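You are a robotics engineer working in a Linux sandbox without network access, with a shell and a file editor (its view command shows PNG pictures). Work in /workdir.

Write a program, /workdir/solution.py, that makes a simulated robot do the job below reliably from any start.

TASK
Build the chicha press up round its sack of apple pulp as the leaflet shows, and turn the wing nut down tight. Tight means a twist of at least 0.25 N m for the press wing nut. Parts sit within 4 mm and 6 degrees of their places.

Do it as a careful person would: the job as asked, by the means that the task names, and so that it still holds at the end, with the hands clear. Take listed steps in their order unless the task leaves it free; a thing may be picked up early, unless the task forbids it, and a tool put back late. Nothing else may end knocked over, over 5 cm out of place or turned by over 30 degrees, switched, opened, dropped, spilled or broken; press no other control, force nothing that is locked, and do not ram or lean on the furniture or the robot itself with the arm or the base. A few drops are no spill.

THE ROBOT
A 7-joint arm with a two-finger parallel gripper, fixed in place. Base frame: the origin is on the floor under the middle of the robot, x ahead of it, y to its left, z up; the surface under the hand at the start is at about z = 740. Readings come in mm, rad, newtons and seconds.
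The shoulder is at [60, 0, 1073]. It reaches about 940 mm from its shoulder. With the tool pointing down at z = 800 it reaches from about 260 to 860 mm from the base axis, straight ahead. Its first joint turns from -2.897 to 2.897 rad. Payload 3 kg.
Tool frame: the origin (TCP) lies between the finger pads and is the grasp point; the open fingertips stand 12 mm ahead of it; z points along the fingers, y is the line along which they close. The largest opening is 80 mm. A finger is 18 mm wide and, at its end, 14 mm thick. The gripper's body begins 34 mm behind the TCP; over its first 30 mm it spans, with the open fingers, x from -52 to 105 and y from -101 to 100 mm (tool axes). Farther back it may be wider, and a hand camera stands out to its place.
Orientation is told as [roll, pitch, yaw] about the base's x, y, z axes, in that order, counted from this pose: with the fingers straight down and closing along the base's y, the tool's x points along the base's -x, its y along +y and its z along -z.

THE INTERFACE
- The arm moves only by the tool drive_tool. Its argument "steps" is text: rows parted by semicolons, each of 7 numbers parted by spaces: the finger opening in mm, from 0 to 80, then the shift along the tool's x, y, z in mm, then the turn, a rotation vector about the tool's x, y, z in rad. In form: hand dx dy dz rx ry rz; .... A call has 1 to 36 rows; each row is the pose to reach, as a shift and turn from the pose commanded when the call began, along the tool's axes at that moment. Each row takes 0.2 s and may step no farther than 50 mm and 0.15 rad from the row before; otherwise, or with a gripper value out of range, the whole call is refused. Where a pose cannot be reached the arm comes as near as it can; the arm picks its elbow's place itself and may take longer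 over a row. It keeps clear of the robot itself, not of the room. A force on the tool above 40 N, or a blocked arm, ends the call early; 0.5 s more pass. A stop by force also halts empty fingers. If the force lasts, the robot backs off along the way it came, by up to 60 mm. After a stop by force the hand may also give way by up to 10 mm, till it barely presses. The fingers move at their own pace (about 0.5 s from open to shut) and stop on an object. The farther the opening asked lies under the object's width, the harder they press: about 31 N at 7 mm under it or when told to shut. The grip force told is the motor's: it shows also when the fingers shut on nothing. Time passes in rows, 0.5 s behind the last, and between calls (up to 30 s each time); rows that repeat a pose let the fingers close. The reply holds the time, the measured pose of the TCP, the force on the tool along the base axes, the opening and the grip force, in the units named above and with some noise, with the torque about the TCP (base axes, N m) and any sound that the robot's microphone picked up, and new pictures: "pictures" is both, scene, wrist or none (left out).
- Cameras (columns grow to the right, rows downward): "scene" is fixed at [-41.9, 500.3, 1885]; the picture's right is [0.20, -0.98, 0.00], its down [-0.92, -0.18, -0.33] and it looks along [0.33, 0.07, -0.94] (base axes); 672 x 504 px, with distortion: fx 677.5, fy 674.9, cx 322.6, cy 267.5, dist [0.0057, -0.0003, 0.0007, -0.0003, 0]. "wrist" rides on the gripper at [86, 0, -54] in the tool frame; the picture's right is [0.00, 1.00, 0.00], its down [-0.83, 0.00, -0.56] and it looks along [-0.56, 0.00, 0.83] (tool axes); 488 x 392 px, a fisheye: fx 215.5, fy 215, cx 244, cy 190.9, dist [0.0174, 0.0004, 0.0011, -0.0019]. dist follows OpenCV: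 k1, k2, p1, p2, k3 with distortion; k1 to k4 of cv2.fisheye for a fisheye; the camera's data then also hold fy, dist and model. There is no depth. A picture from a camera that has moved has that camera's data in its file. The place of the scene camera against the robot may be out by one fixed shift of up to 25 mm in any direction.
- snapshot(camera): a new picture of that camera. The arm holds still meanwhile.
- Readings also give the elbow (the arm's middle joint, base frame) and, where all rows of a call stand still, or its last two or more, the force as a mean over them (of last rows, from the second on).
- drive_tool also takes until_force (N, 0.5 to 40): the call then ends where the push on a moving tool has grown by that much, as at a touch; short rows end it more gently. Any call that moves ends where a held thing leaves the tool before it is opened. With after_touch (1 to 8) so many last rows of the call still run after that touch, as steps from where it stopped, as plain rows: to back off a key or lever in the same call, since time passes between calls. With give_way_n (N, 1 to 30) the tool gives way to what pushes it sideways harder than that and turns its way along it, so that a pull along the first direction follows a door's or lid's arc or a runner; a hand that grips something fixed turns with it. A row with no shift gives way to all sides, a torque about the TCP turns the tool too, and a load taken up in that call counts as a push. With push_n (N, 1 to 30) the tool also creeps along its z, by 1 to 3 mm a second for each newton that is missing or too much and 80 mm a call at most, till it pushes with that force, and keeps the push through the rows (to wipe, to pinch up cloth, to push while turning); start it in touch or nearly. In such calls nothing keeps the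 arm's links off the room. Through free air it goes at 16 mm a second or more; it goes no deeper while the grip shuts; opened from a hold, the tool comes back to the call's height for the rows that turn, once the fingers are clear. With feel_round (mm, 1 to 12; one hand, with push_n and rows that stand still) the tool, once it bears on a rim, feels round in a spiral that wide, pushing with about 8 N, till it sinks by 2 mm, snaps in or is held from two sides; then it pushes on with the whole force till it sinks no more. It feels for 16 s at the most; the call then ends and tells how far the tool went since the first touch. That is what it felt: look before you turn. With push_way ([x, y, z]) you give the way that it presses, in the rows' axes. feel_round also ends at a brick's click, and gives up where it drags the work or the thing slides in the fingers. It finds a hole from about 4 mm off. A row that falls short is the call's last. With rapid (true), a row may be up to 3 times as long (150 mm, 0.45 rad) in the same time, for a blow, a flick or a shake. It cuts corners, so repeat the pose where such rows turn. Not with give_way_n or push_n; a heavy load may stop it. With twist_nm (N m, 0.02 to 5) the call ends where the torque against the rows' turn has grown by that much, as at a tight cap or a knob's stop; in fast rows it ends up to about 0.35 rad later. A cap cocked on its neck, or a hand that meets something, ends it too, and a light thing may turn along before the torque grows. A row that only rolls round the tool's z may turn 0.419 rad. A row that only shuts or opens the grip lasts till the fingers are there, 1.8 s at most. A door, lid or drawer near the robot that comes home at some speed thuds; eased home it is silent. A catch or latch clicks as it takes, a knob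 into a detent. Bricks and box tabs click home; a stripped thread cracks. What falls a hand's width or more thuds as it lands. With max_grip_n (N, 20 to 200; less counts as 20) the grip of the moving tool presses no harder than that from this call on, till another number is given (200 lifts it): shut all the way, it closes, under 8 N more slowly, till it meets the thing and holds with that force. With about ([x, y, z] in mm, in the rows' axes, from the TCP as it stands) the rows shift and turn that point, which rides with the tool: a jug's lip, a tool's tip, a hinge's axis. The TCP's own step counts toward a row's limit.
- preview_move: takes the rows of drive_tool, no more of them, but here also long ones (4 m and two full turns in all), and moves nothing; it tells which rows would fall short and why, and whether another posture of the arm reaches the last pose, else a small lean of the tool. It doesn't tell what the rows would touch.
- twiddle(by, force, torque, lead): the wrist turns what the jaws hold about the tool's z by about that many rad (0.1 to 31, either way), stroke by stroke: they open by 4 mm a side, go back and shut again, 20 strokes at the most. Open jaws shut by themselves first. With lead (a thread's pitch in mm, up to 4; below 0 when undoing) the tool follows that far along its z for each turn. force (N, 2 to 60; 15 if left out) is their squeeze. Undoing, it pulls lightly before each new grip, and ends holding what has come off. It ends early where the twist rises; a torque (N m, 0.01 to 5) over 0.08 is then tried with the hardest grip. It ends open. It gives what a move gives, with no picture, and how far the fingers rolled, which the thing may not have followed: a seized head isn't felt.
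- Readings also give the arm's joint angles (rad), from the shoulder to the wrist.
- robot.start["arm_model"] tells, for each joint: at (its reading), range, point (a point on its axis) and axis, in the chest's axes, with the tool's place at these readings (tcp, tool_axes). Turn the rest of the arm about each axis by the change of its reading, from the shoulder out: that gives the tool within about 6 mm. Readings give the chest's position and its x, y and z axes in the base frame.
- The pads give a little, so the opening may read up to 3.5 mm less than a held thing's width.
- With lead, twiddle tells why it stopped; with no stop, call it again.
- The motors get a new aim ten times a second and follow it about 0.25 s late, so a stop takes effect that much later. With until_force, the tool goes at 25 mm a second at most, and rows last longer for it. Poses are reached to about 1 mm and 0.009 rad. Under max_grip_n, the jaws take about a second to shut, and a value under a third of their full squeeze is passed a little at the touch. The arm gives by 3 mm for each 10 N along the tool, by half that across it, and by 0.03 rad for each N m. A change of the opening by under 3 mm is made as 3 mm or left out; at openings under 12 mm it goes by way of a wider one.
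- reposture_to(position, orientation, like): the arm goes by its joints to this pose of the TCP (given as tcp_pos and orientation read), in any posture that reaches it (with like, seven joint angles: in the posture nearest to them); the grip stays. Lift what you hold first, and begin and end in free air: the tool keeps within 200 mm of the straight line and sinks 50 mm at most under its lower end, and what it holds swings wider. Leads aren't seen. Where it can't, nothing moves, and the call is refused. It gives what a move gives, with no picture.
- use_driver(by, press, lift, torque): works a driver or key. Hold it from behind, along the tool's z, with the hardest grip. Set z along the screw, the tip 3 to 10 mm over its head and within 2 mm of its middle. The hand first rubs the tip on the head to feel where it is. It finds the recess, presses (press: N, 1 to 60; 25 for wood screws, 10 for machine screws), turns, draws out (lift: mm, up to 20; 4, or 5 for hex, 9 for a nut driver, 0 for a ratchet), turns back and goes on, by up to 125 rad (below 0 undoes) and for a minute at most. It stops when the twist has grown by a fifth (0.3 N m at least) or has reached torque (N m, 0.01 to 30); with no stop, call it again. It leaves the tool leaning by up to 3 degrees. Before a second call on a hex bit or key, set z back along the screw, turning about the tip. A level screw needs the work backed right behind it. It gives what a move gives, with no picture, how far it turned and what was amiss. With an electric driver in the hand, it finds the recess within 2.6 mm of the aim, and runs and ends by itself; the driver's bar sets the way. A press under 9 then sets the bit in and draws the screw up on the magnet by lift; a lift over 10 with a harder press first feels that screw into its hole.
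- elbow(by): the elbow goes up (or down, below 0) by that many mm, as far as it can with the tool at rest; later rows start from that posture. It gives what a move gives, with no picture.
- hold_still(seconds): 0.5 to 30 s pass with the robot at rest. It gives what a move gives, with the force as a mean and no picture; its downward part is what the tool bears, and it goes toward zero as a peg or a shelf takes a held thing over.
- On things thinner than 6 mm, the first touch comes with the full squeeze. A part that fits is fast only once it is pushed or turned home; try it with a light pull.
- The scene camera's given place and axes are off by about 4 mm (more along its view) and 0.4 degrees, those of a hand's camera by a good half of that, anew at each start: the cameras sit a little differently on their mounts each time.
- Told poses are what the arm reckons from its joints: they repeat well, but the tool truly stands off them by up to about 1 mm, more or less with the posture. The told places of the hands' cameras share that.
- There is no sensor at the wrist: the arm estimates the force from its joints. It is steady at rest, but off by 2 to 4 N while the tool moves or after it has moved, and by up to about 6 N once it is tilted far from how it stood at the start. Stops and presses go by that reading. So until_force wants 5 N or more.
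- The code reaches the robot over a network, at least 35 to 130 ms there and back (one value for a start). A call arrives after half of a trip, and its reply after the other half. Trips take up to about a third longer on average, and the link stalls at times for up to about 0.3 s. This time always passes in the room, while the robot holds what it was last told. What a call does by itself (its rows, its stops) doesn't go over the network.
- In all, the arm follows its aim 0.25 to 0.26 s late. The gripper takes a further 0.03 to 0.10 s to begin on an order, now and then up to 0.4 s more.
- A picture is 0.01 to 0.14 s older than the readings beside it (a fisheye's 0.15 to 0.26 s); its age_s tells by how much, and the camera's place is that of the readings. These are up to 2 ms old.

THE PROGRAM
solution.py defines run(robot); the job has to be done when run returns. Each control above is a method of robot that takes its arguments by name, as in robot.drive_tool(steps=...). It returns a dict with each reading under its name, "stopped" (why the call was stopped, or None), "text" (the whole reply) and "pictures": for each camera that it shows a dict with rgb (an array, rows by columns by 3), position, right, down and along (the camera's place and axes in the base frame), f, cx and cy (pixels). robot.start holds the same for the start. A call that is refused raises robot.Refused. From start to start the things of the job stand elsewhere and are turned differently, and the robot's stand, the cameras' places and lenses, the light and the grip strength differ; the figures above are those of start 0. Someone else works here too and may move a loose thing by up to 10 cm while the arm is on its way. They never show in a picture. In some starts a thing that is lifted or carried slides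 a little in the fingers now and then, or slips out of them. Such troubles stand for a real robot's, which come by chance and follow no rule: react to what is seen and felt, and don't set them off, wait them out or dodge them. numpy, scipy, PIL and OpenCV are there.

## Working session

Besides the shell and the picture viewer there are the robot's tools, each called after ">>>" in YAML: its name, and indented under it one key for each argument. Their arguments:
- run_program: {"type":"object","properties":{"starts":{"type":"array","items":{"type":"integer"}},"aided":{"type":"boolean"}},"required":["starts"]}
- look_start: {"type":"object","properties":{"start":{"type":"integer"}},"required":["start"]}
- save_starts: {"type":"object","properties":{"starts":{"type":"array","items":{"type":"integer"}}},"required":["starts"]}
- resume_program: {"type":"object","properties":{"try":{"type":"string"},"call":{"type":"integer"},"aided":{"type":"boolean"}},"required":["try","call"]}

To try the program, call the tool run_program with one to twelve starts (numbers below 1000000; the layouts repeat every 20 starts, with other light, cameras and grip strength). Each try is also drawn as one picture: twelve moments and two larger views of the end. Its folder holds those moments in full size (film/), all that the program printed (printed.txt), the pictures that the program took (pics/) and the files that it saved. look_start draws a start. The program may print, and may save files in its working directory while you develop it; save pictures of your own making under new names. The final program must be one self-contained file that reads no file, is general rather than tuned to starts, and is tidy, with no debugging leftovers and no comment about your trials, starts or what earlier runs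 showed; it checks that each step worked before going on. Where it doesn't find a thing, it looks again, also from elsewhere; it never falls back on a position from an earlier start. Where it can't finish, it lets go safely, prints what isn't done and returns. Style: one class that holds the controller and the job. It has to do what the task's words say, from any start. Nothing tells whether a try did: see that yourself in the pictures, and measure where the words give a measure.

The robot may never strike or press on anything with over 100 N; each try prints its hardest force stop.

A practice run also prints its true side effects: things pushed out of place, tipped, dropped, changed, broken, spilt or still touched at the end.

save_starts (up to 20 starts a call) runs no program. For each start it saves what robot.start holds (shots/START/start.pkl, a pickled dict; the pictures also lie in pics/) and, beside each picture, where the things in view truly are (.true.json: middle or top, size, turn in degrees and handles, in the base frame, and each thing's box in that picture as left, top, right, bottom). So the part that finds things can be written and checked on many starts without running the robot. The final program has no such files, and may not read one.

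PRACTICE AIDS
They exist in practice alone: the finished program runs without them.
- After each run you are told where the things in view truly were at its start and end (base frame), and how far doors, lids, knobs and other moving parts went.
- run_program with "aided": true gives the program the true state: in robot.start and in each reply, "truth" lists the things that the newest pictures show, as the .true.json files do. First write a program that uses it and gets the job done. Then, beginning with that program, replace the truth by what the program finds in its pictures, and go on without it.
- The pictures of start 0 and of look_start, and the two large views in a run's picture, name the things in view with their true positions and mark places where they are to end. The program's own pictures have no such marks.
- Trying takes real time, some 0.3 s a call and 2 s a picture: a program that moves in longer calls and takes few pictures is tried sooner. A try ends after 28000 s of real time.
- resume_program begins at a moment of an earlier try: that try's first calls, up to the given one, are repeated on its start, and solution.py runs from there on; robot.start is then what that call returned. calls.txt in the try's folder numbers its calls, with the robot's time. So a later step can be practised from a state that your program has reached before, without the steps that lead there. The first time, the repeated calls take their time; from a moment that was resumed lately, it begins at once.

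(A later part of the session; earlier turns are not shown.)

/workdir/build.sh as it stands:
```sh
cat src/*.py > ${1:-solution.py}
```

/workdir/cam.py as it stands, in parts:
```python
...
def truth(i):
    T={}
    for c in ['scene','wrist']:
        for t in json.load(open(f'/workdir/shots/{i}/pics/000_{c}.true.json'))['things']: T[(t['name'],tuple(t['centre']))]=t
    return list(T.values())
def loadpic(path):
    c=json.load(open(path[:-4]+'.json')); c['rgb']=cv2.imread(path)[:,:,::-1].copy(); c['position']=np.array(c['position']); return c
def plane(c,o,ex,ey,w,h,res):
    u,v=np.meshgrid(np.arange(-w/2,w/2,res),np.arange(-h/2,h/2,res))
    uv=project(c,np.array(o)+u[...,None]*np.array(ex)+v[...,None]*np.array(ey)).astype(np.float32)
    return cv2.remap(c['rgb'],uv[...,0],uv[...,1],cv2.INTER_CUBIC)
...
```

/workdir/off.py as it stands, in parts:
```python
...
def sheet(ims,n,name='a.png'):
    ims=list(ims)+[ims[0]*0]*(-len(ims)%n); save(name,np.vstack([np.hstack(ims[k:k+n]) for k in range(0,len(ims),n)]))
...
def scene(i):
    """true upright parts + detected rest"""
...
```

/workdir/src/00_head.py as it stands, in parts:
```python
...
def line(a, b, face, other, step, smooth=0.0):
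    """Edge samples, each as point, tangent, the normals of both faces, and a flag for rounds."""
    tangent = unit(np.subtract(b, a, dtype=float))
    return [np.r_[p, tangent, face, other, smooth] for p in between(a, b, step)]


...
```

```bash
cd /workdir && cat src/30_search.py src/40_plan.py
```

```text
    # ------------------------------------------------------------------ finding things

    def spot_press(self, views, cells):
        """The likeliest of these places for the red pan with its sack, and how well it fits."""
        cells = cells[self.colour_share(views, cells + SACK_TOP * Z, WOOD) > 0.3]
        if not len(cells):
            return 0.0, None
        ring = turn(np.outer(np.arange(16) * np.pi / 8, Z)) @ X
        pan, sack, beyond = (self.colour_share(views, cells[:, None] + radius * ring + height * Z, colour).mean(1)
                             for radius, height, colour in ((92, 62, RED), (36, SACK_TOP, WOOD), (118, 68, RED)))
        scores = (pan - beyond) * sack
        return scores.max(), cells[scores > scores.max() - 0.03].mean(0)

    def find_press(self, views, guess):
        score, origin = self.spot_press(views, self.grid(guess, 200, 6) + TABLE * Z)
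        if score < 0.25:
            return None
        views = self.nearest_views(views, origin + SACK_TOP * Z, 8)
        press = self.thing('press', (np.eye(3), origin))
        spins = turn(np.outer(np.radians(np.arange(0, 360, 1.5)), Z))
        feet = np.array([turn(a * Z) @ (r, y, h) for a, h in zip(np.radians([60, 180, 300, 0]), (6, 6, 6, 48))
                         for r in (112, 120) for y in (-8, 8)])
        for reaches in ((6, 4, 3), (3, 2, 1.5)):
            self.fit(press, views, FLAT * [1, 1, 0, 0, 0, 0], reaches)
            scores = self.rate_poses('press', spins, np.tile(press.pose[1], (len(spins), 1)), views, 600)
            scores += 0.3 * self.colour_share(views, feet @ spins.transpose(0, 2, 1) + press.pose[1], RED).mean(1)
            press.pose = spins[scores.argmax()], press.pose[1]
        self.fit(press, views, FLAT, (2, 1.5))
        return press if self.match(press, views).edges > 0.3 else None

    def loose_colour(self, views, colour, centre, radius, heights, step=5):
        """Points above the table that show a colour which no known thing accounts for."""
        cells = self.grid(centre, radius, step) + TABLE * Z
        found = []
        for height in heights:
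            points = cells + height * Z
            points = points[self.colour_share(views, points, colour, fresh=True) > 0.65]
            if colour == BROWN:
                points = points[self.colour_share(views, points + (110 - height) * Z, BROWN) < 0.6]
            found.append(points)
        return np.vstack(found)

    def colour_rating(self, kind, axes, origins, views):
        skin = self.shapes[kind].skin[:12]
        points = (skin[:, :3] - 2.5 * skin[:, 3:]) @ axes.transpose(0, 2, 1) + origins[:, None]
        return self.colour_share(views, points, self.shapes[kind].colour).mean(1)

    def resting_poses(self, kind, rest, views, centre, radius):
        """Many poses in which a thing might rest on the table in this way."""
        form = self.shapes[kind]
        heights = form.cloud @ rest[2]
        spins = turn(np.outer(np.arange(0, form.period if rest[2, 2] > 0.5 else 2 * np.pi, 9 / form.span), Z)) @ rest
        if form.colour is None:
            spins = turn(np.outer(np.radians(np.arange(-15, 16, 2.5)), Z)) @ self.press.pose[0]
            cells = self.grid(centre, radius, 9) + TABLE * Z
            cells = cells[(cells - self.press.pose[1]) @ self.press.pose[0][:, 0] < -100]
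        elif form.colour == NEUTRAL:
            cells = self.grid(centre, radius, 4 + form.span // 60) + TABLE * Z
        else:
            cells = self.loose_colour(views, form.colour, centre, radius, [form.middle @ rest[2] - heights.min()])
        origins = (cells[:, None] - spins @ form.middle).reshape(-1, 3)
        origins[:, 2] = TABLE - heights.min()
        return np.tile(spins, (len(cells), 1, 1)), origins

    def strewn_poses(self, kind, views, centre, radius):
        """Many poses of any turn about the places that show a thing's colour."""
        form = self.shapes[kind]
        cells = self.loose_colour(views, form.colour, centre, radius, np.arange(6, 100, 9))
        if not len(cells):
            return np.zeros((0, 3, 3)), cells
        axes = Rotation.from_quat(self.random.normal(size=(60000, 4))).as_matrix()
        anchors = form.skin[self.random.integers(len(form.skin), size=len(axes))]
        origins = self.random.choice(cells, len(axes)) - np.einsum('nij,nj->ni', axes, anchors[:, :3] - 4 * anchors[:, 3:])
        above = (axes[:, 2] @ form.skin[:60, :3].T).min(1) + origins[:, 2] > TABLE - 4
        return axes[above], origins[above]

    def improve(self, kind, axes, origins, views, slack, count):
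        """Breeds the best of many poses; gives the best distinct ones."""
        form = self.shapes[kind]
        coloured = form.colour not in (None, NEUTRAL)

        def rate(samples):
            scores = self.rate_poses(kind, axes, origins, views, samples)
            return scores + 0.5 * self.colour_rating(kind, axes, origins, views) if coloured else scores

        def distinct(scores, number):
            marks = np.hstack([origins + axes @ form.middle, abs(axes[:, :, form.long_axis]) * 0.6 * form.span])
            chosen, scores = [], scores.copy()
            while len(chosen) < number and np.isfinite(scores.max()):
                chosen.append(scores.argmax())
                scores[np.linalg.norm(marks - marks[chosen[-1]], axis=1) < 12] = -np.inf
            return chosen

        first = self.colour_rating(kind, axes, origins, views) if coloured else rate(14)
        best = np.argsort(-first)[:2500]
        axes, origins = axes[best], origins[best]
        scores = rate(36)
        mask = (slack > 0) * np.repeat([1, 1.5 / form.span], 3)
        for spread, number in zip((4, 3, 2.5, 2, 1.5) if slack.all() else (2.5, 1.5), (50, 35, 25, 20, 15)):
            best = distinct(scores, number // (1 + (not slack.all())) + 2 * count)
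            noise = self.random.normal(size=(len(best), 24, 6)) * mask * spread
            noise[:, 0] = 0
            roll = axes[best][:, None, :, form.long_axis] * self.random.normal(size=(len(best), 24, 1)) * 0.1 * spread
            noise[:, 1:, 3:] += roll[:, 1:] * (slack.all())
            axes = turn(noise[..., 3:].reshape(-1, 3)) @ np.repeat(axes[best], 24, 0)
            origins = (origins[best][:, None] + noise[..., :3]).reshape(-1, 3)
            scores = rate(60)
        return [(axes[k], origins[k]) for k in distinct(scores, 2 * count + 3)]

    def overlaps(self, thing):
        """Whether a thing would lie inside another or in the table."""
        points = thing.shape.skin[:200, :3] @ thing.pose[0].T + thing.pose[1]
        inside = points[:, 2] < TABLE - 4
        for other in self.things:
            if other is not thing and np.linalg.norm(other.pose[1] - thing.pose[1]) < other.shape.size + thing.shape.size:
                local = (points - other.pose[1]) @ other.pose[0]
                inside |= np.min([gap_to(s, local) for s in other.shape.solids], 0) < (1 if other.kind == thing.kind else -2)
        return inside.mean() > 0.12

    def rating(self, thing, views):
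        """How sure it is that a thing is where it is thought to be: above 0.4 where it is."""
        match = self.match(thing, views)
        return match.edges * (min(1, match.colour / 0.7) if thing.shape.colour is not None else 1)

    def search(self, kind, count, views, centre, radius, rest):
        """Adds up to so many things of a kind that rest in this way, or lie anyhow where rest is None."""
        slack = FREE if rest is None else FLAT
        self.shade(views)
        axes, origins = (self.strewn_poses(kind, views, centre, radius) if rest is None else
                         self.resting_poses(kind, rest, views, centre, radius))
        rated = []
        for pose in self.improve(kind, axes, origins, views, slack, count) if len(axes) else ():
            thing = self.thing(kind, pose)
            near = self.nearest_views(views, self.middle(thing), 6)
            if near and not self.overlaps(thing):
                self.fit(thing, near, slack, (3, 2, 1.5))
                if self.rating(thing, near) > 0.25:
                    self.refit(thing, near)
                    rated.append((self.rating(thing, near), len(rated), thing))
        for rating, _, thing in sorted(rated, reverse=True):
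            if count > 0 and rating > SURE and not self.overlaps(thing):
                thing.score = rating
                self.things.append(thing)
                count -= 1

    def refit(self, thing, views):
        """Fits a thing with all its freedoms; one that rests flat on the table is kept flat."""
        if thing.kind in ('leaflet', 'rack'):
            return self.fit(thing, views, FLAT, (3, 2, 1.5))
        tries = []
        for axes, origin in [thing.pose] + [shifted(thing.pose, rise * Z) for rise in (11,) if thing.kind == 'stave']:
            thing.pose = axes, origin
            self.fit(thing, views, FREE, (3, 2, 1.5))
            self.lay_down(thing, views)
            tries.append((self.rating(thing, views), -len(tries), thing.pose))
        thing.pose = max(tries)[2]

    def lay_down(self, thing, views):
        """Sets a thing flat on the table where it nearly is so."""
        axes, origin = thing.pose
        up = np.round(axes[2]) * (abs(axes[2]) > np.cos(0.07))
        bottom = (thing.shape.cloud @ up).min()
        if up.any() and abs(origin[2] + bottom - TABLE) < 3:
            thing.pose = turn(np.cross(axes @ up, Z)) @ axes, np.r_[origin[:2], TABLE - bottom]
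            self.fit(thing, views, FLAT, (2, 1.5))

    @staticmethod
    def middle(thing):
        return thing.pose[0] @ thing.shape.middle + thing.pose[1]

    def missing(self, kind):
        return STOCK[kind] - sum(t.kind == kind for t in self.things)

    def search_all(self, views, centre, radius, thorough=True):
        """Looks for whatever is missing: upright first, then in other rests, then lying anyhow."""
        for stage in range(3 if thorough else 1):
            for kind in STOCK:
                rests = [self.shapes[kind].rests[:1], self.shapes[kind].rests[1:],
                         [None] * 3 * (self.shapes[kind].colour not in (None, NEUTRAL))][stage]
                for rest in rests:
                    if self.missing(kind):
                        self.search(kind, self.missing(kind), views, centre, radius, rest)

    # ------------------------------------------------------------------ planning

    def places(self):
        """Where the parts go, in the leaflet's order, each with the way in: pairs of (offset outward, rise)."""
        def place(kind, angle, at, outward, way, drops=(0,)):
            facing = self.press.pose[0] @ turn(angle * Z)
            return Record(kind=kind, poses=[(facing, self.press.pose[1] + facing @ at)], outward=facing @ outward,
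                          way=way, drops=drops, part=None)
        staves = [place('stave', k * np.pi / 5 + np.pi / 2, (0, -POCKET_RADIUS, POCKET_FLOOR + STAVE_LENGTH / 2), -Y,
                        [(4, 125), (0, 28)], (0, 9, 11, 12.5, 13.7, 15)) for k in (-2, -3, -4, 5, 4, -1, 0, 1, 2, 3)]
        return staves + [
            place('hoop', 0, (0, 0, HOOP_SEAT), X, [(0, 25)]),
            *(place('plate', a, (0, 0, SACK_TOP), Y, [(8, 60), (1.5, 55), (1.5, 5)]) for a in (-np.pi / 2, np.pi / 2)),
            *(place('block', a, (21, 0, NOTCH_FLOOR + 22.5), X, [(6, 16), (0, 14)]) for a in (-np.pi / 2, np.pi / 2)),
            place('washer', 0, (0, 0, NOTCH_FLOOR + 45), X, [(0, SPINDLE_TOP - NOTCH_FLOOR - 39)]),
            place('nut', 0, (0, 0, SPINDLE_TOP), X, [(0, 8)])]

    def reach_table(self, kind, poses):
        """The tool poses of all grasps on a part in these poses, with a first cost for each."""
        options, symmetry = self.grasps[kind]
        part_axes = np.concatenate([axes @ symmetry for axes, _ in poses])
        part_origins = np.repeat([origin for _, origin in poses], len(symmetry), 0)
        axes = part_axes @ np.array([g.pose[0] for g in options])[:, None]
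        points = np.einsum('sij,gj->gsi', part_axes, [g.pose[1] for g in options]) + part_origins
        tilt = np.arccos(np.clip(-axes[..., 2, 2], -1, 1))
        lowest = points[..., 2] + TIP * axes[..., 2, 2] - 9 * abs(axes[..., 2, 0])
        usable = (tilt < 1.15) & (abs(axes[..., 2, 1]) < 0.6) & (lowest > TABLE + 0.7)
        costs = np.full(tilt.shape, np.inf)
        costs[usable] = 4 * tilt[usable] ** 2 + self.posture(axes[usable], points[usable]).strain
        return Record(axes=axes, points=points, costs=costs, part_axes=part_axes, part_origins=part_origins)

    @staticmethod
    def way_up(pose):
        """The steepest direction in which open fingers come off a part."""
        closing = pose[0][:, 1]
        return unit(Z - closing[2] * closing)

    def tightness(self, pose, opening, cloud):
        """The cost of the gaps that the hand keeps at a pose and on its way up from there."""
        cloud = cloud[np.linalg.norm(cloud - pose[1], axis=1) < 420]
        for rises in ((0,), (12, 28, 50, 80)):
            swept = np.vstack([cloud - min(rise, 28) * self.way_up(pose) - max(rise - 28, 0) * Z for rise in rises])
            gaps = np.array(self.room(pose, opening, swept))
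            least = gaps if len(rises) == 1 else np.minimum(least, gaps)
            if least[0] < 0.75 or least[1] < 2:
                return np.inf
        return 0.4 * max(0, 4 - least[0]) + 0.3 * max(0, 9 - least[1])

    def best_stance(self, table, index, width, cloud, spreads, drops, limit):
        """The cheapest way to have the hand at one grasp of a part: tool pose, part pose, opening and drop."""
        best = Record(cost=np.inf)
        for k in np.argsort(table.costs[index]):
            for (rank, spread), drop in itertools.product(enumerate(spreads), drops):
                cost = table.costs[index, k] + 0.8 * rank + 0.01 * drop ** 2
                if cost < min(best.cost, limit):
                    pose = table.axes[index, k], table.points[index, k]
                    cost += self.tightness(shifted(pose, drop * Z), width + spread, cloud)
                    if cost < min(best.cost, limit):
                        best = Record(cost=cost, tool=pose, part=(table.part_axes[k], table.part_origins[k]),
                                      opening=width + spread, drop=drop)
        return best

    def plan(self, part, place, limit):
        """The cheapest grasp that can take a part from where it is to a place, or None."""
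        options = self.grasps[part.kind][0]
        pick, put = self.reach_table(part.kind, [part.pose]), self.reach_table(part.kind, place.poses)
        own = np.array([g.cost for g in options])
        bounds = own + pick.costs.min(1) + put.costs.min(1)
        with_part, without_part, best = self.cloud(), self.cloud([part]), None
        for index in np.argsort(bounds):
            if bounds[index] >= limit:
                break
            grasp = options[index]
            start = self.best_stance(pick, index, grasp.width, with_part, (13, 7), (0,), limit - grasp.cost - put.costs[index].min())
            end = self.best_stance(put, index, grasp.width, without_part, (5,), place.drops, limit - grasp.cost - start.cost)
            if grasp.cost + start.cost + end.cost < limit:
                limit = grasp.cost + start.cost + end.cost
                best = Record(part=part, place=place, grasp=grasp, start=start, end=end, cost=limit)
        return best

    def covered(self, part):
        """Whether another loose part lies on this one or over it."""
        for other in self.things:
            if other is not part and other.kind in self.grasps and np.linalg.norm(other.pose[1] - part.pose[1]) < 200:
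                points = other.shape.cloud @ other.pose[0].T + other.pose[1]
                local = (points[:, None] - np.outer(np.arange(8, 60, 6), Z) - part.pose[1]) @ part.pose[0]
                if min(gap_to(s, local).min() for s in part.shape.solids) < -2.5:
                    return True
        return False

    def parking(self, part, rest):
        """A place on the open table where a part can rest in this way and be taken again with ease."""
        anchors = np.array([self.middle(t)[:2] for t in self.things if t.kind != 'leaflet'] + self.seen_on_table, np.float32)
        hull = cv2.convexHull(anchors)
        cells = self.grid(self.press.pose[1], 600, 20)
        cells = cells[[cv2.pointPolygonTest(hull, (x, y), True) > 10 for x, y, _ in cells]]
        cloud = self.cloud([part])
        room = cKDTree(cloud[:, :2]).query(cells[:, :2])[0]
        tall = cKDTree(cloud[cloud[:, 2] > TABLE + 70, :2]).query(cells[:, :2])[0]
        radius = np.linalg.norm(cells[:, :2] - self.shoulder[:2], axis=1)
        merit = (np.minimum(room - part.shape.span, 40) * 2 + np.minimum(tall, 190) * 0.5 - abs(radius - 540) * 0.15
                 - np.linalg.norm(cells[:, :2] - part.pose[1][:2], axis=1) * 0.03)
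        spot = cells[merit.argmax()]
        poses = []
        for axes in turn(np.outer(np.arange(12) * np.pi / 6, Z)) @ rest:
            origin = spot - axes @ part.shape.middle
            poses.append((axes, np.r_[origin[:2], TABLE - (part.shape.cloud @ axes[2]).min()]))
        return Record(kind=part.kind, poses=poses, outward=X, way=[(0, 15)], drops=(0,), parking=True)
```

```bash
cd /workdir && cat off.py t7.py t10.py dev_survey.py; ls runs | tail -30; ls v | head -50
```

```text
import subprocess,importlib,sys
subprocess.run(['bash','/workdir/build.sh','/workdir/sol_off.py'],cwd='/workdir')
import sol_off as S
from sol_off import *
import cam,pickle,glob,time
from cam import save
np.set_printoptions(precision=2,suppress=True,linewidth=170)
SH=S.shapes()
def blank():
    b=object.__new__(S.PressBuilder); b.shapes=SH; b.held=None; b.opening=80.; b.mount=np.zeros(6); b.white=np.array([-.04,-.05]); b.things=[]; b.views=[]; b.random=np.random.default_rng(0); return b
def tool_of(c):
    A=cam.axes(c); M=np.array([[0,1,0],[-.827,0,-.5623],[-.5623,0,.827]]); R=A.T@M
    return R,np.array(c['position'])-R@[85.8,0,-53.9]
def views_of(b,d): return [b.make_view(c,tool_of(c)) for c in (cam.loadpic(f) for f in sorted(glob.glob(f'/workdir/runs/{d}/pics/*wrist.png')))]
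def draw(b,v,things,box=None,k=2,blind=False,r=1):
    x,y,w,h=box or (0,0,v.rgb.shape[1],v.rgb.shape[0]); x=max(0,min(x,v.rgb.shape[1]-w)); y=max(0,min(y,v.rgb.shape[0]-h))
    im=v.rgb.copy()
    if blind: im[v.blind>0]//=2
    im=cv2.resize(im[y:y+h,x:x+w],None,fx=k,fy=k,interpolation=cv2.INTER_CUBIC); im=np.clip((im/255.)**.7*280,0,255).astype(np.uint8)
    for t in things:
        for u,w_ in b.visible_edges(v,t)[1]: cv2.circle(im,(int(((u-x+.5)*k-.5)*8),int(((w_-y+.5)*k-.5)*8)),int(8*r),(0,255,255),-1,cv2.LINE_AA,3)
    return im
def zoom(b,v,t,w=130,h=100,k=4):
    u=b.project(v,t.shape.cloud.mean(0)@t.pose[0].T+t.pose[1]).astype(int); return draw(b,v,[t],(u[0]-w//2,u[1]-h//2,w,h),k)
def sheet(ims,n,name='a.png'):
    ims=list(ims)+[ims[0]*0]*(-len(ims)%n); save(name,np.vstack([np.hstack(ims[k:k+n]) for k in range(0,len(ims),n)]))
KIND={'oak stave':'stave','press block':'block','half plate':'plate','iron hoop':'hoop','thrust washer':'washer','press wing nut':'nut'}
def true_things(b,T):
    out=[]
    for t in T:
        k=KIND.get(t['name'])
        if not k or t['tilt']: continue
        R=turn(np.radians(t['yaw'])*Z); c=np.array(t['centre'],float); z=t['foot_top_z'][0]
        c[2]=z+{'stave':57.5,'block':22.5}.get(k,0)
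        if k=='plate': c-=R@Y*28
        out.append(b.thing(k,(R,c)))
    return out
def survey_dir(i):
    return '005_start17' if i==17 else sorted(d.split('/')[-1] for d in glob.glob(f'/workdir/runs/01[01]_start{i}'))[-1]
def survey(i):
    b=blank(); s=cam.start(i); b.shoulder=np.array([60,0,1073.]); b.roll_range=[-3.648,2.077]; b.views=views_of(b,survey_dir(i)); b.balance_white(b.views[1:4],b.views[2].tool[1]); 
    for v in b.views: b.update_view(v)
    return b
GR=S.grasps()
def scene(i):
    """true upright parts + detected rest"""
    b=blank(); b.grasps=GR; b.shoulder=np.array([60,0,1073.]); b.roll_range=[-3.648,2.077]
    _,T=pickle.load(open(f'/workdir/v/s{i}.pkl','rb')); tr=cam.truth(i); b.things=true_things(b,tr)
    for k,p in T:
        x=b.thing(k,p)
        if k in('press','rack','leaflet','nut') or k=='stave' and abs(p[0][2,2])<.95: b.things.append(x)
        if k=='press': b.press=x
    b.seen_on_table=[b.middle(t)[:2] for t in b.things if t.kind!='leaflet']
    return b
from off import *
def report(b,i):
    T=[t for t in cam.truth(i) if t['name'] in KIND]; seen=set(); out=[]; errs=[]
    for t in T:
        c=[x for x in b.things if x.kind==KIND[t['name']]]
        d=[np.linalg.norm(b.middle(x)-t['centre']-[0,0,.5]) for x in c]
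        if not d or min(d)>3: out.append((t['name'],t['centre'],t['tilt'],round(min(d or [999]),1)))
        else: errs.append(min(d)); seen.add(id(c[int(np.argmin(d))]))
    ex=[(x.kind,b.middle(x).round().tolist(),round(float(x.score),2)) for x in b.things if id(x) not in seen and x.kind in KIND.values() and x.kind!='nut']
    return 'miss %s extra %s lack %s maxerr %.1f'%(out,ex,{k:b.missing(k) for k in S.STOCK if b.missing(k)},max(errs))
for i in map(int,sys.argv[1:]):
    b=survey(i); V=b.views; t=time.time()
    P=b.press=b.find_press(V,V[2].tool[1] if i!=17 else [580,220]); 
    if P is None: print(i,'no press'); continue
    P.score=b.match(P,V).edges; b.things.append(P)
    b.calibrate([P],V,(3,2,1.5))
    b.search_all(V,P.pose[1],640,False); t1=time.time()-t
    b.calibrate([x for x in b.things if x.kind in('stave','block','press','hoop') and abs(x.pose[0][2,2])>.9999 ],V,(2,1.5))
    b.search_all(V,P.pose[1],640)
    L=[x for x in b.things if x.kind=='leaflet']
    print(i,'t %.0f %.0f'%(t1,time.time()-t),'press',P.pose[1][:2].round(1),round(np.degrees(heading(P.pose[0][:,0])),1),b.mount[:3].round(1),'leaf',[((x.pose[1]-P.pose[1])@P.pose[0])[:2].round().tolist()+[round(np.degrees(heading((P.pose[0].T@x.pose[0])[:,0])))] for x in L],'low',[(x.kind,round(float(x.score),2)) for x in b.things if x.score<.58],report(b,i),flush=True)
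    pickle.dump((b.mount,[(x.kind,x.pose) for x in b.things]),open(f'v/s{i}.pkl','wb'))
from off import *
for i in map(int,sys.argv[1:]):
    b=scene(i); t=time.time(); out=[]
    for pl in b.places():
        parts=sorted([x for x in b.things if x.kind==pl.kind and not x.placed],key=lambda x:np.linalg.norm((x.pose[1]-b.press.pose[1])[:2]))
        if not parts: out.append(pl.kind+':none'); continue
        x=next((x for x in parts if not b.covered(x)),parts[0]); p=b.plan(x,pl,20); d=np.linalg.norm((b.middle(x)-b.press.pose[1])[:2])
        if p: out.append('%s %.1f(t%d,%d d%.0f)'%(pl.kind[0],p.cost,np.degrees(np.arccos(-p.start.tool[0][2,2]-1e-9*np.sign(-p.start.tool[0][2,2]))),np.degrees(np.arccos(min(1,-p.end.tool[0][2,2]))),p.end.drop) if p.cost>5.5 or pl.kind!='stave' else '.')
        else:
            q=b.plan(x,b.parking(x,np.eye(3)),30); out.append('%s FAIL[r%.0f z%.1f park %s]'%(pl.kind,d,x.pose[0][2,2],q and round(q.cost,1)))
        x.pose=pl.poses[0]; x.placed=True
    print(i,'%.0fs'%(time.time()-t),' '.join(out),flush=True)

def run(robot):
    b=PressBuilder(robot)
    v=b.make_view(robot.start['pictures']['wrist'],b.tool); sc=b.make_view(robot.start['pictures']['scene'])
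    b.balance_white([v],b.tool[1])
    sp=[b.spot_press(v),b.spot_press(sc)]
    at=max(sp,key=lambda s:s[0])[1]
    off=at-b.shoulder; az,r=heading(off),np.hypot(*off[:2])
    log=open("log.txt","w"); print(sp,file=log)
    H=TABLE+310
    P=[(0,r-110,0),(0,r+20,1.4),(0,r+70,2.9),(.45,640,.8),(.8,600,0),(.75,380,.4),(.3,360,0),(-.3,360,0),(-.75,380,-.4),(-1.15,430,0),(-1.1,640,-.5),(-.75,640,.4),(-.38,640,-.6),(0,r+20,-1.4)]
    for a,rr,spin in P:
        g=b.from_polar([az+a,rr,H,0,0,spin]); b.travel(g); j=b.joints; t=b.reply['time']
        n=np.cross(Z,unit((b.posture(*g).balls[0]-b.shoulder)*[1,1,0])); side=(np.array(b.reply['elbow'])-b.shoulder)@n
        if abs(side)>40:
            try:
                b.note(robot.elbow(by=100)); print('   elbow',round(side),j,round(b.reply['time']-t,1),b.reply['stopped'],b.reply['text'][:150].replace('\n',' '),file=log)
            except robot.Refused as e: print('refused',e,file=log)
        b.look()
        print(b.reply['time'],(b.tool[1]-g[1]).round(1),b.joints,round(float(b.posture(*g).roll),2),file=log,flush=True)
002_start17
004_start17
005_start17
006_start13
006_start17
007_start17
008_start17
009_start17
010_start0
010_start1
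010_start2
010_start3
010_start4
010_start5
010_start6
010_start7
010_start8
010_start9
011_start10
011_start11
011_start12
011_start13
011_start14
011_start15
011_start16
011_start18
011_start19
011_start4
011_start8
011_start9
a.png
b.png
m0.png
m1.png
m2.png
m3.png
m4.png
mounts.pkl
s0.pkl
s1.pkl
s10.pkl
s11.pkl
s12.pkl
s13.pkl
s14.pkl
s15.pkl
s16.pkl
s17.pkl
s18.pkl
s19.pkl
s2.pkl
s3.pkl
s4.pkl
s5.pkl
s6.pkl
s7.pkl
s8.pkl
s9.pkl
```

View /workdir/start0/pics/000_scene.png

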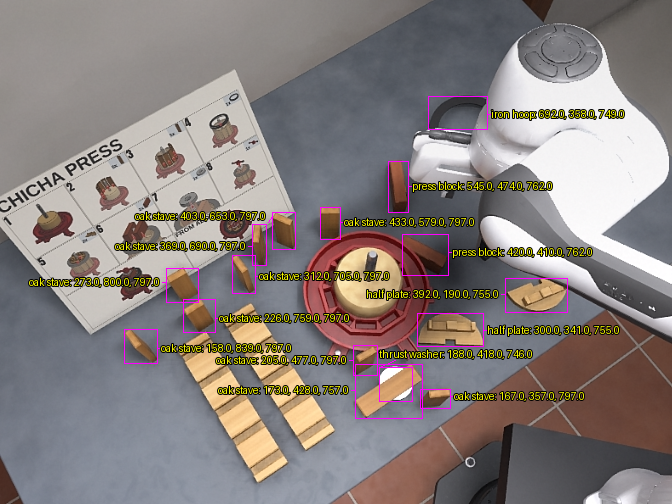

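```bash
cd /workdir && export OMP_NUM_THREADS=1 OPENBLAS_NUM_THREADS=1; (python t10.py 0 2 3 4 5 6 7 8 9 > v/p1.txt 2>&1 &) ; sleep 3; (python t10.py 10 11 12 13 14 15 16 18 19 > v/p2.txt 2>&1 &); sleep 560; cat v/p1.txt v/p2.txt
```

```text
0 71s . . stave FAIL[r167 z0.0 park 5.5] . . . . . . . h 5.9(t40,40 d0) plate FAIL[r156 z1.0 park 2.5] p 9.8(t0,0 d0) block FAIL[r127 z1.0 park None] b 0.5(t0,0 d0) w 2.4(t20,20 d0) n 0.3(t9,10 d0)
2 58s . . . . . . s 9.8(t30,29 d15) s 6.9(t45,45 d0) . . h 6.0(t40,40 d0) p 6.1(t0,0 d0) p 4.6(t8,7 d0) block FAIL[r174 z1.0 park 1.1] b 1.7(t0,0 d0) w 1.0(t10,10 d0) n 0.0(t0,0 d0)
3 65s . . . . . . . . . . h 5.9(t40,40 d0) p 6.1(t8,8 d0) plate FAIL[r494 z1.0 park 3.1] b 4.5(t15,15 d0) b 0.5(t0,0 d0) w 2.1(t20,20 d0) n 1.3(t19,20 d0)
4 61s . . . . . . . . . . h 5.9(t40,39 d0) p 5.7(t12,11 d0) p 4.5(t8,7 d0) b 0.1(t0,0 d0) b 0.5(t0,0 d0) washer FAIL[r149 z1.0 park None] n 0.5(t11,10 d0)
5 65s . . . . . . . . stave FAIL[r391 z0.0 park 8.1] . h 5.9(t40,40 d0) p 6.5(t0,0 d0) p 6.5(t12,12 d0) b 0.0(t0,0 d0) b 0.5(t0,0 d0) w 1.7(t10,10 d0) n 1.0(t19,20 d0)
6 60s . . . . . . . . . . h 5.9(t40,40 d0) p 4.5(t8,8 d0) plate FAIL[r423 z1.0 park 3.1] b 0.4(t0,0 d0) b 0.5(t0,0 d0) w 0.2(t0,0 d0) n 0.3(t9,10 d0)
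7 63s . . . . . . . . . . h 6.0(t40,40 d0) plate FAIL[r191 z1.0 park 5.9] p 9.4(t8,8 d0) b 0.3(t0,0 d0) b 0.5(t0,0 d0) w 1.0(t10,10 d0) n 0.8(t9,10 d0)
8 63s . . . . . . s 6.7(t45,45 d0) . . . h 6.0(t40,40 d0) p 5.9(t8,8 d0) p 4.3(t8,8 d0) b 0.0(t0,0 d0) b 0.5(t0,0 d0) washer FAIL[r134 z1.0 park None] nut FAIL[r199 z1.0 park None]
9 53s stave FAIL[r130 z0.7 park None] . . . stave FAIL[r176 z0.0 park None] . . . s 9.0(t45,45 d0) s 6.1(t30,30 d14) h 5.9(t40,40 d0) p 4.3(t8,8 d0) p 4.6(t8,8 d0) block FAIL[r160 z1.0 park None] b 0.5(t0,0 d0) w 1.7(t10,10 d0) n 0.2(t9,10 d0)
10 61s . . . . . . stave FAIL[r206 z0.0 park None] . . . h 5.9(t40,39 d0) p 8.9(t12,11 d0) p 8.0(t8,7 d0) b 0.0(t0,0 d0) b 0.5(t0,0 d0) w 1.0(t10,10 d0) n 1.0(t19,19 d0)
11 56s . . . . . . . . . s 5.5(t30,30 d9) h 6.0(t40,40 d0) plate FAIL[r162 z1.0 park 1.9] plate FAIL[r240 z1.0 park 2.3] b 0.0(t0,0 d0) b 0.9(t15,15 d0) w 1.7(t10,10 d0) n 0.6(t9,10 d0)
12 76s . . . . . . . . . . h 5.9(t40,40 d0) plate FAIL[r169 z1.0 park 4.5] p 4.3(t8,8 d0) block FAIL[r118 z1.0 park None] b 0.9(t15,15 d0) w 1.1(t10,10 d0) n 0.2(t9,10 d0)
13 50s . . . . stave FAIL[r198 z-0.0 park None] stave FAIL[r198 z-0.0 park None] . . . . h 5.9(t40,40 d0) plate FAIL[r198 z1.0 park 6.5] p 4.3(t8,8 d0) b 0.1(t0,0 d0) b 0.5(t0,0 d0) w 2.2(t20,20 d0) n 0.3(t9,10 d0)
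14 68s . . . . stave FAIL[r200 z0.3 park 3.6] stave FAIL[r172 z-0.1 park None] . . . . h 6.2(t40,40 d0) p 4.5(t8,7 d0) p 4.3(t8,7 d0) b 2.5(t0,0 d0) b 0.5(t0,0 d0) w 6.9(t20,19 d0) n 0.0(t0,0 d0)
15 60s . . . . . s 5.9(t30,29 d9) . s 10.1(t45,45 d9) . . h 5.9(t40,40 d0) plate FAIL[r196 z1.0 park 3.4] plate FAIL[r399 z1.0 park 4.0] b 0.6(t15,14 d0) b 0.8(t0,0 d0) w 0.2(t0,0 d0) n 1.0(t20,19 d0)
16 64s . . . . . . . . . . h 5.9(t40,40 d0) p 17.4(t12,12 d0) p 7.0(t12,12 d0) b 0.0(t0,0 d0) b 0.5(t0,0 d0) w 1.0(t10,10 d0) n 1.0(t20,20 d0)
18 53s . . . . . . . . s 7.8(t45,45 d0) . h 5.9(t40,39 d0) p 5.5(t12,11 d0) p 6.6(t12,11 d0) b 0.0(t0,0 d0) b 0.5(t0,0 d0) w 0.8(t0,0 d0) n 1.0(t19,19 d0)
```

```bash
cd /workdir && ls runs/006_start13/pics runs/006_start17/pics; cat cam.py; python - <<'E'
import cam,json
for t in cam.truth(17): print(t)
E
```

```text
runs/006_start13/pics:
000_scene.json
000_scene.png
000_wrist.json
000_wrist.png
004_wrist.json
004_wrist.png
006_wrist.json
006_wrist.png
008_wrist.json
008_wrist.png
010_wrist.json
010_wrist.png
013_wrist.json
013_wrist.png
015_wrist.json
015_wrist.png
017_wrist.json
017_wrist.png
019_wrist.json
019_wrist.png
022_wrist.json
022_wrist.png
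024_wrist.json
024_wrist.png
026_wrist.json
026_wrist.png
029_wrist.json
029_wrist.png
031_wrist.json
031_wrist.png
033_wrist.json
033_wrist.png
035_wrist.json
035_wrist.png
038_wrist.json
038_wrist.png
040_wrist.json
040_wrist.png
042_wrist.json
042_wrist.png
045_wrist.json
045_wrist.png
047_wrist.json
047_wrist.png

runs/006_start17/pics:
000_scene.json
000_scene.png
000_wrist.json
000_wrist.png
002_wrist.json
002_wrist.png
004_wrist.json
004_wrist.png
007_wrist.json
007_wrist.png
009_wrist.json
009_wrist.png
016_wrist.json
016_wrist.png
021_wrist.json
021_wrist.png
026_wrist.json
026_wrist.png
028_wrist.json
028_wrist.png
033_wrist.json
033_wrist.png
035_wrist.json
035_wrist.png
040_wrist.json
040_wrist.png
042_wrist.json
042_wrist.png
047_wrist.json
047_wrist.png
052_wrist.json
052_wrist.png
054_wrist.json
054_wrist.png
059_wrist.json
059_wrist.png
061_wrist.json
061_wrist.png
066_wrist.json
066_wrist.png
068_wrist.json
068_wrist.png
073_wrist.json
073_wrist.png
078_wrist.json
078_wrist.png
083_wrist.json
083_wrist.png
088_wrist.json
088_wrist.png
import numpy as np, cv2, json, pickle, glob
from scipy.spatial.transform import Rotation as Rot
def axes(c):
    M=np.array([c['right'],c['down'],c['along']],float); u,s,v=np.linalg.svd(M); return u@v
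def project(c,P):
    q=(np.asarray(P,float)-c['position'])@axes(c).T
    k=c['dist']
    if c['model']=='fisheye':
        r=np.hypot(q[...,0],q[...,1])+1e-9; t=np.arctan2(r,q[...,2]); t2=t*t
        s=t*(1+t2*(k[0]+t2*(k[1]+t2*(k[2]+t2*k[3]))))/r
        x,y=q[...,0]*s,q[...,1]*s
    else:
        a,b=q[...,0]/q[...,2],q[...,1]/q[...,2]; r2=a*a+b*b; s=1+r2*(k[0]+r2*(k[1]+r2*k[4]))
        x=a*s+2*k[2]*a*b+k[3]*(r2+2*a*a); y=b*s+k[2]*(r2+2*b*b)+2*k[3]*a*b
    return np.stack([c['f']*x+c['cx'],c['fy']*y+c['cy']],-1)
def ray(c,uv):
    uv=np.asarray(uv,float); x=(uv[...,0]-c['cx'])/c['f']; y=(uv[...,1]-c['cy'])/c['fy']; k=c['dist']
    if c['model']=='fisheye':
        r=np.hypot(x,y)+1e-9; t=r.copy()
        for _ in range(8):
            t2=t*t; t=r/(1+t2*(k[0]+t2*(k[1]+t2*(k[2]+t2*k[3]))))
        d=np.stack([x/r*np.sin(t),y/r*np.sin(t),np.cos(t)],-1)
    else:
        a,b=x,y
        for _ in range(8):
            r2=a*a+b*b; s=1+r2*(k[0]+r2*(k[1]+r2*k[4]))
            a,b=(x-2*k[2]*a*b-k[3]*(r2+2*a*a))/s,(y-k[2]*(r2+2*b*b)-2*k[3]*a*b)/s
        d=np.stack([a,b,np.ones_like(a)],-1); d/=np.linalg.norm(d,axis=-1,keepdims=True)
    return d@axes(c)
def onz(c,uv,z):
    d=ray(c,uv); p=np.array(c['position']); return p+d*((z-p[2])/d[...,2])[...,None]
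def tri(cs,uvs):
    A=np.zeros((3,3));b=np.zeros(3)
    for c,uv in zip(cs,uvs):
        d=ray(c,uv);M=np.eye(3)-np.outer(d,d);A+=M;b+=M@c['position']
    return np.linalg.solve(A,b)
def start(i): return pickle.load(open(f'/workdir/shots/{i}/start.pkl','rb'))
def truth(i):
    T={}
    for c in ['scene','wrist']:
        for t in json.load(open(f'/workdir/shots/{i}/pics/000_{c}.true.json'))['things']: T[(t['name'],tuple(t['centre']))]=t
    return list(T.values())
def loadpic(path):
    c=json.load(open(path[:-4]+'.json')); c['rgb']=cv2.imread(path)[:,:,::-1].copy(); c['position']=np.array(c['position']); return c
def plane(c,o,ex,ey,w,h,res):
    u,v=np.meshgrid(np.arange(-w/2,w/2,res),np.arange(-h/2,h/2,res))
    uv=project(c,np.array(o)+u[...,None]*np.array(ex)+v[...,None]*np.array(ey)).astype(np.float32)
    return cv2.remap(c['rgb'],uv[...,0],uv[...,1],cv2.INTER_CUBIC)
def save(n,im): cv2.imwrite('/workdir/v/'+n,np.ascontiguousarray(im[:,:,::-1]) if im.ndim==3 else im)
{'name': 'oak stave', 'centre': [614.0, 589.0, 797.0], 'size': [32.0, 11.0, 115.0], 'yaw': 133.0, 'tilt': 0, 'foot_top_z': [740.0, 855.0], 'box': [390, 164, 425, 200]}
{'name': 'oak stave', 'centre': [713.0, 433.0, 797.0], 'size': [32.0, 11.0, 115.0], 'yaw': -136.0, 'tilt': 0, 'foot_top_z': [740.0, 855.0], 'box': [329, 197, 357, 237]}
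{'name': 'oak stave', 'centre': [453.0, 132.0, 797.0], 'size': [32.0, 11.0, 115.0], 'yaw': -133.0, 'tilt': 0, 'foot_top_z': [740.0, 855.0], 'box': [187, 84, 218, 112]}
{'name': 'oak stave', 'centre': [422.0, 244.0, 797.0], 'size': [32.0, 11.0, 115.0], 'yaw': -12.0, 'tilt': 0, 'foot_top_z': [740.0, 855.0], 'box': [264, 66, 287, 92]}
{'name': 'oak stave', 'centre': [670.0, 595.0, 797.0], 'size': [32.0, 11.0, 115.0], 'yaw': 113.0, 'tilt': 0, 'foot_top_z': [740.0, 855.0], 'box': [385, 184, 418, 219]}
{'name': 'oak stave', 'centre': [719.0, 323.0, 797.0], 'size': [32.0, 11.0, 115.0], 'yaw': 76.0, 'tilt': 0, 'foot_top_z': [740.0, 855.0], 'box': [287, 201, 313, 239]}
{'name': 'oak stave', 'centre': [475.0, 328.0, 797.0], 'size': [32.0, 11.0, 115.0], 'yaw': -74.0, 'tilt': 0, 'foot_top_z': [740.0, 855.0], 'box': [302, 99, 341, 125]}
{'name': 'oak stave', 'centre': [708.0, 532.0, 797.0], 'size': [32.0, 11.0, 115.0], 'yaw': -31.0, 'tilt': 0, 'foot_top_z': [740.0, 855.0], 'box': [362, 195, 394, 234]}
{'name': 'oak stave', 'centre': [371.0, 480.0, 797.0], 'size': [32.0, 11.0, 115.0], 'yaw': 67.0, 'tilt': 0, 'foot_top_z': [740.0, 855.0], 'box': [373, 52, 427, 84]}
{'name': 'oak stave', 'centre': [733.0, 256.0, 797.0], 'size': [32.0, 11.0, 115.0], 'yaw': -11.0, 'tilt': 0, 'foot_top_z': [740.0, 855.0], 'box': [266, 206, 277, 245]}
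{'name': 'iron hoop', 'centre': [682.0, -218.0, 749.0], 'size': [155.0, 155.0, 19.0], 'yaw': 20.0, 'tilt': 0, 'foot_top_z': [740.0, 759.0], 'box': [71, 164, 119, 217]}
{'name': 'half plate', 'centre': [432.0, 16.0, 755.0], 'size': [111.0, 55.0, 31.0], 'yaw': 21.0, 'tilt': 0, 'foot_top_z': [740.0, 771.0], 'box': [120, 60, 171, 120]}
{'name': 'press block', 'centre': [704.0, 134.0, 762.0], 'size': [22.0, 84.0, 45.0], 'yaw': 127.0, 'tilt': 0, 'foot_top_z': [740.0, 785.0], 'box': [200, 186, 233, 222]}
{'name': 'half plate', 'centre': [381.0, -256.0, 755.0], 'size': [111.0, 55.0, 31.0], 'yaw': 118.0, 'tilt': 0, 'foot_top_z': [740.0, 771.0], 'box': [34, 64, 76, 113]}
{'name': 'press block', 'centre': [740.0, -40.0, 762.0], 'size': [22.0, 84.0, 45.0], 'yaw': -40.0, 'tilt': 0, 'foot_top_z': [740.0, 785.0], 'box': [135, 198, 170, 230]}
{'name': 'thrust washer', 'centre': [377.0, 177.0, 746.0], 'size': [56.0, 53.0, 12.0], 'yaw': -37.0, 'tilt': 0, 'foot_top_z': [740.0, 752.0], 'box': [217, 36, 250, 66]}
```

```bash
cd /workdir && cat > t11.py <<'E'
from off import *
ims=[]
for i in map(int,sys.argv[1:]):
    b=scene(i); c=cam.loadpic(f'shots/{i}/pics/000_scene.png'); P=b.press.pose
    im=cam.plane(c,P[1],P[0][:,1],P[0][:,0],1600,1200,4).copy()
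    s=((b.shoulder-P[1])@P[0]); cv2.circle(im,(int(200+s[1]/4),int(150+s[0]/4)),4,(0,255,0),-1); cv2.circle(im,(int(200+s[1]/4),int(150+s[0]/4)),160,(0,255,0),1)
    for d in (300,400,500): cv2.line(im,(0,150-d//4),(20,150-d//4),(255,255,0),1)
    cv2.putText(im,str(i),(30,20),0,.7,(255,255,0),2); ims.append(im)
sheet(ims,4)
E
python t11.py 0 1 2 3 4 5 6 7 8 9 10 11 13 15 16 19
```

```text
(no output)
```

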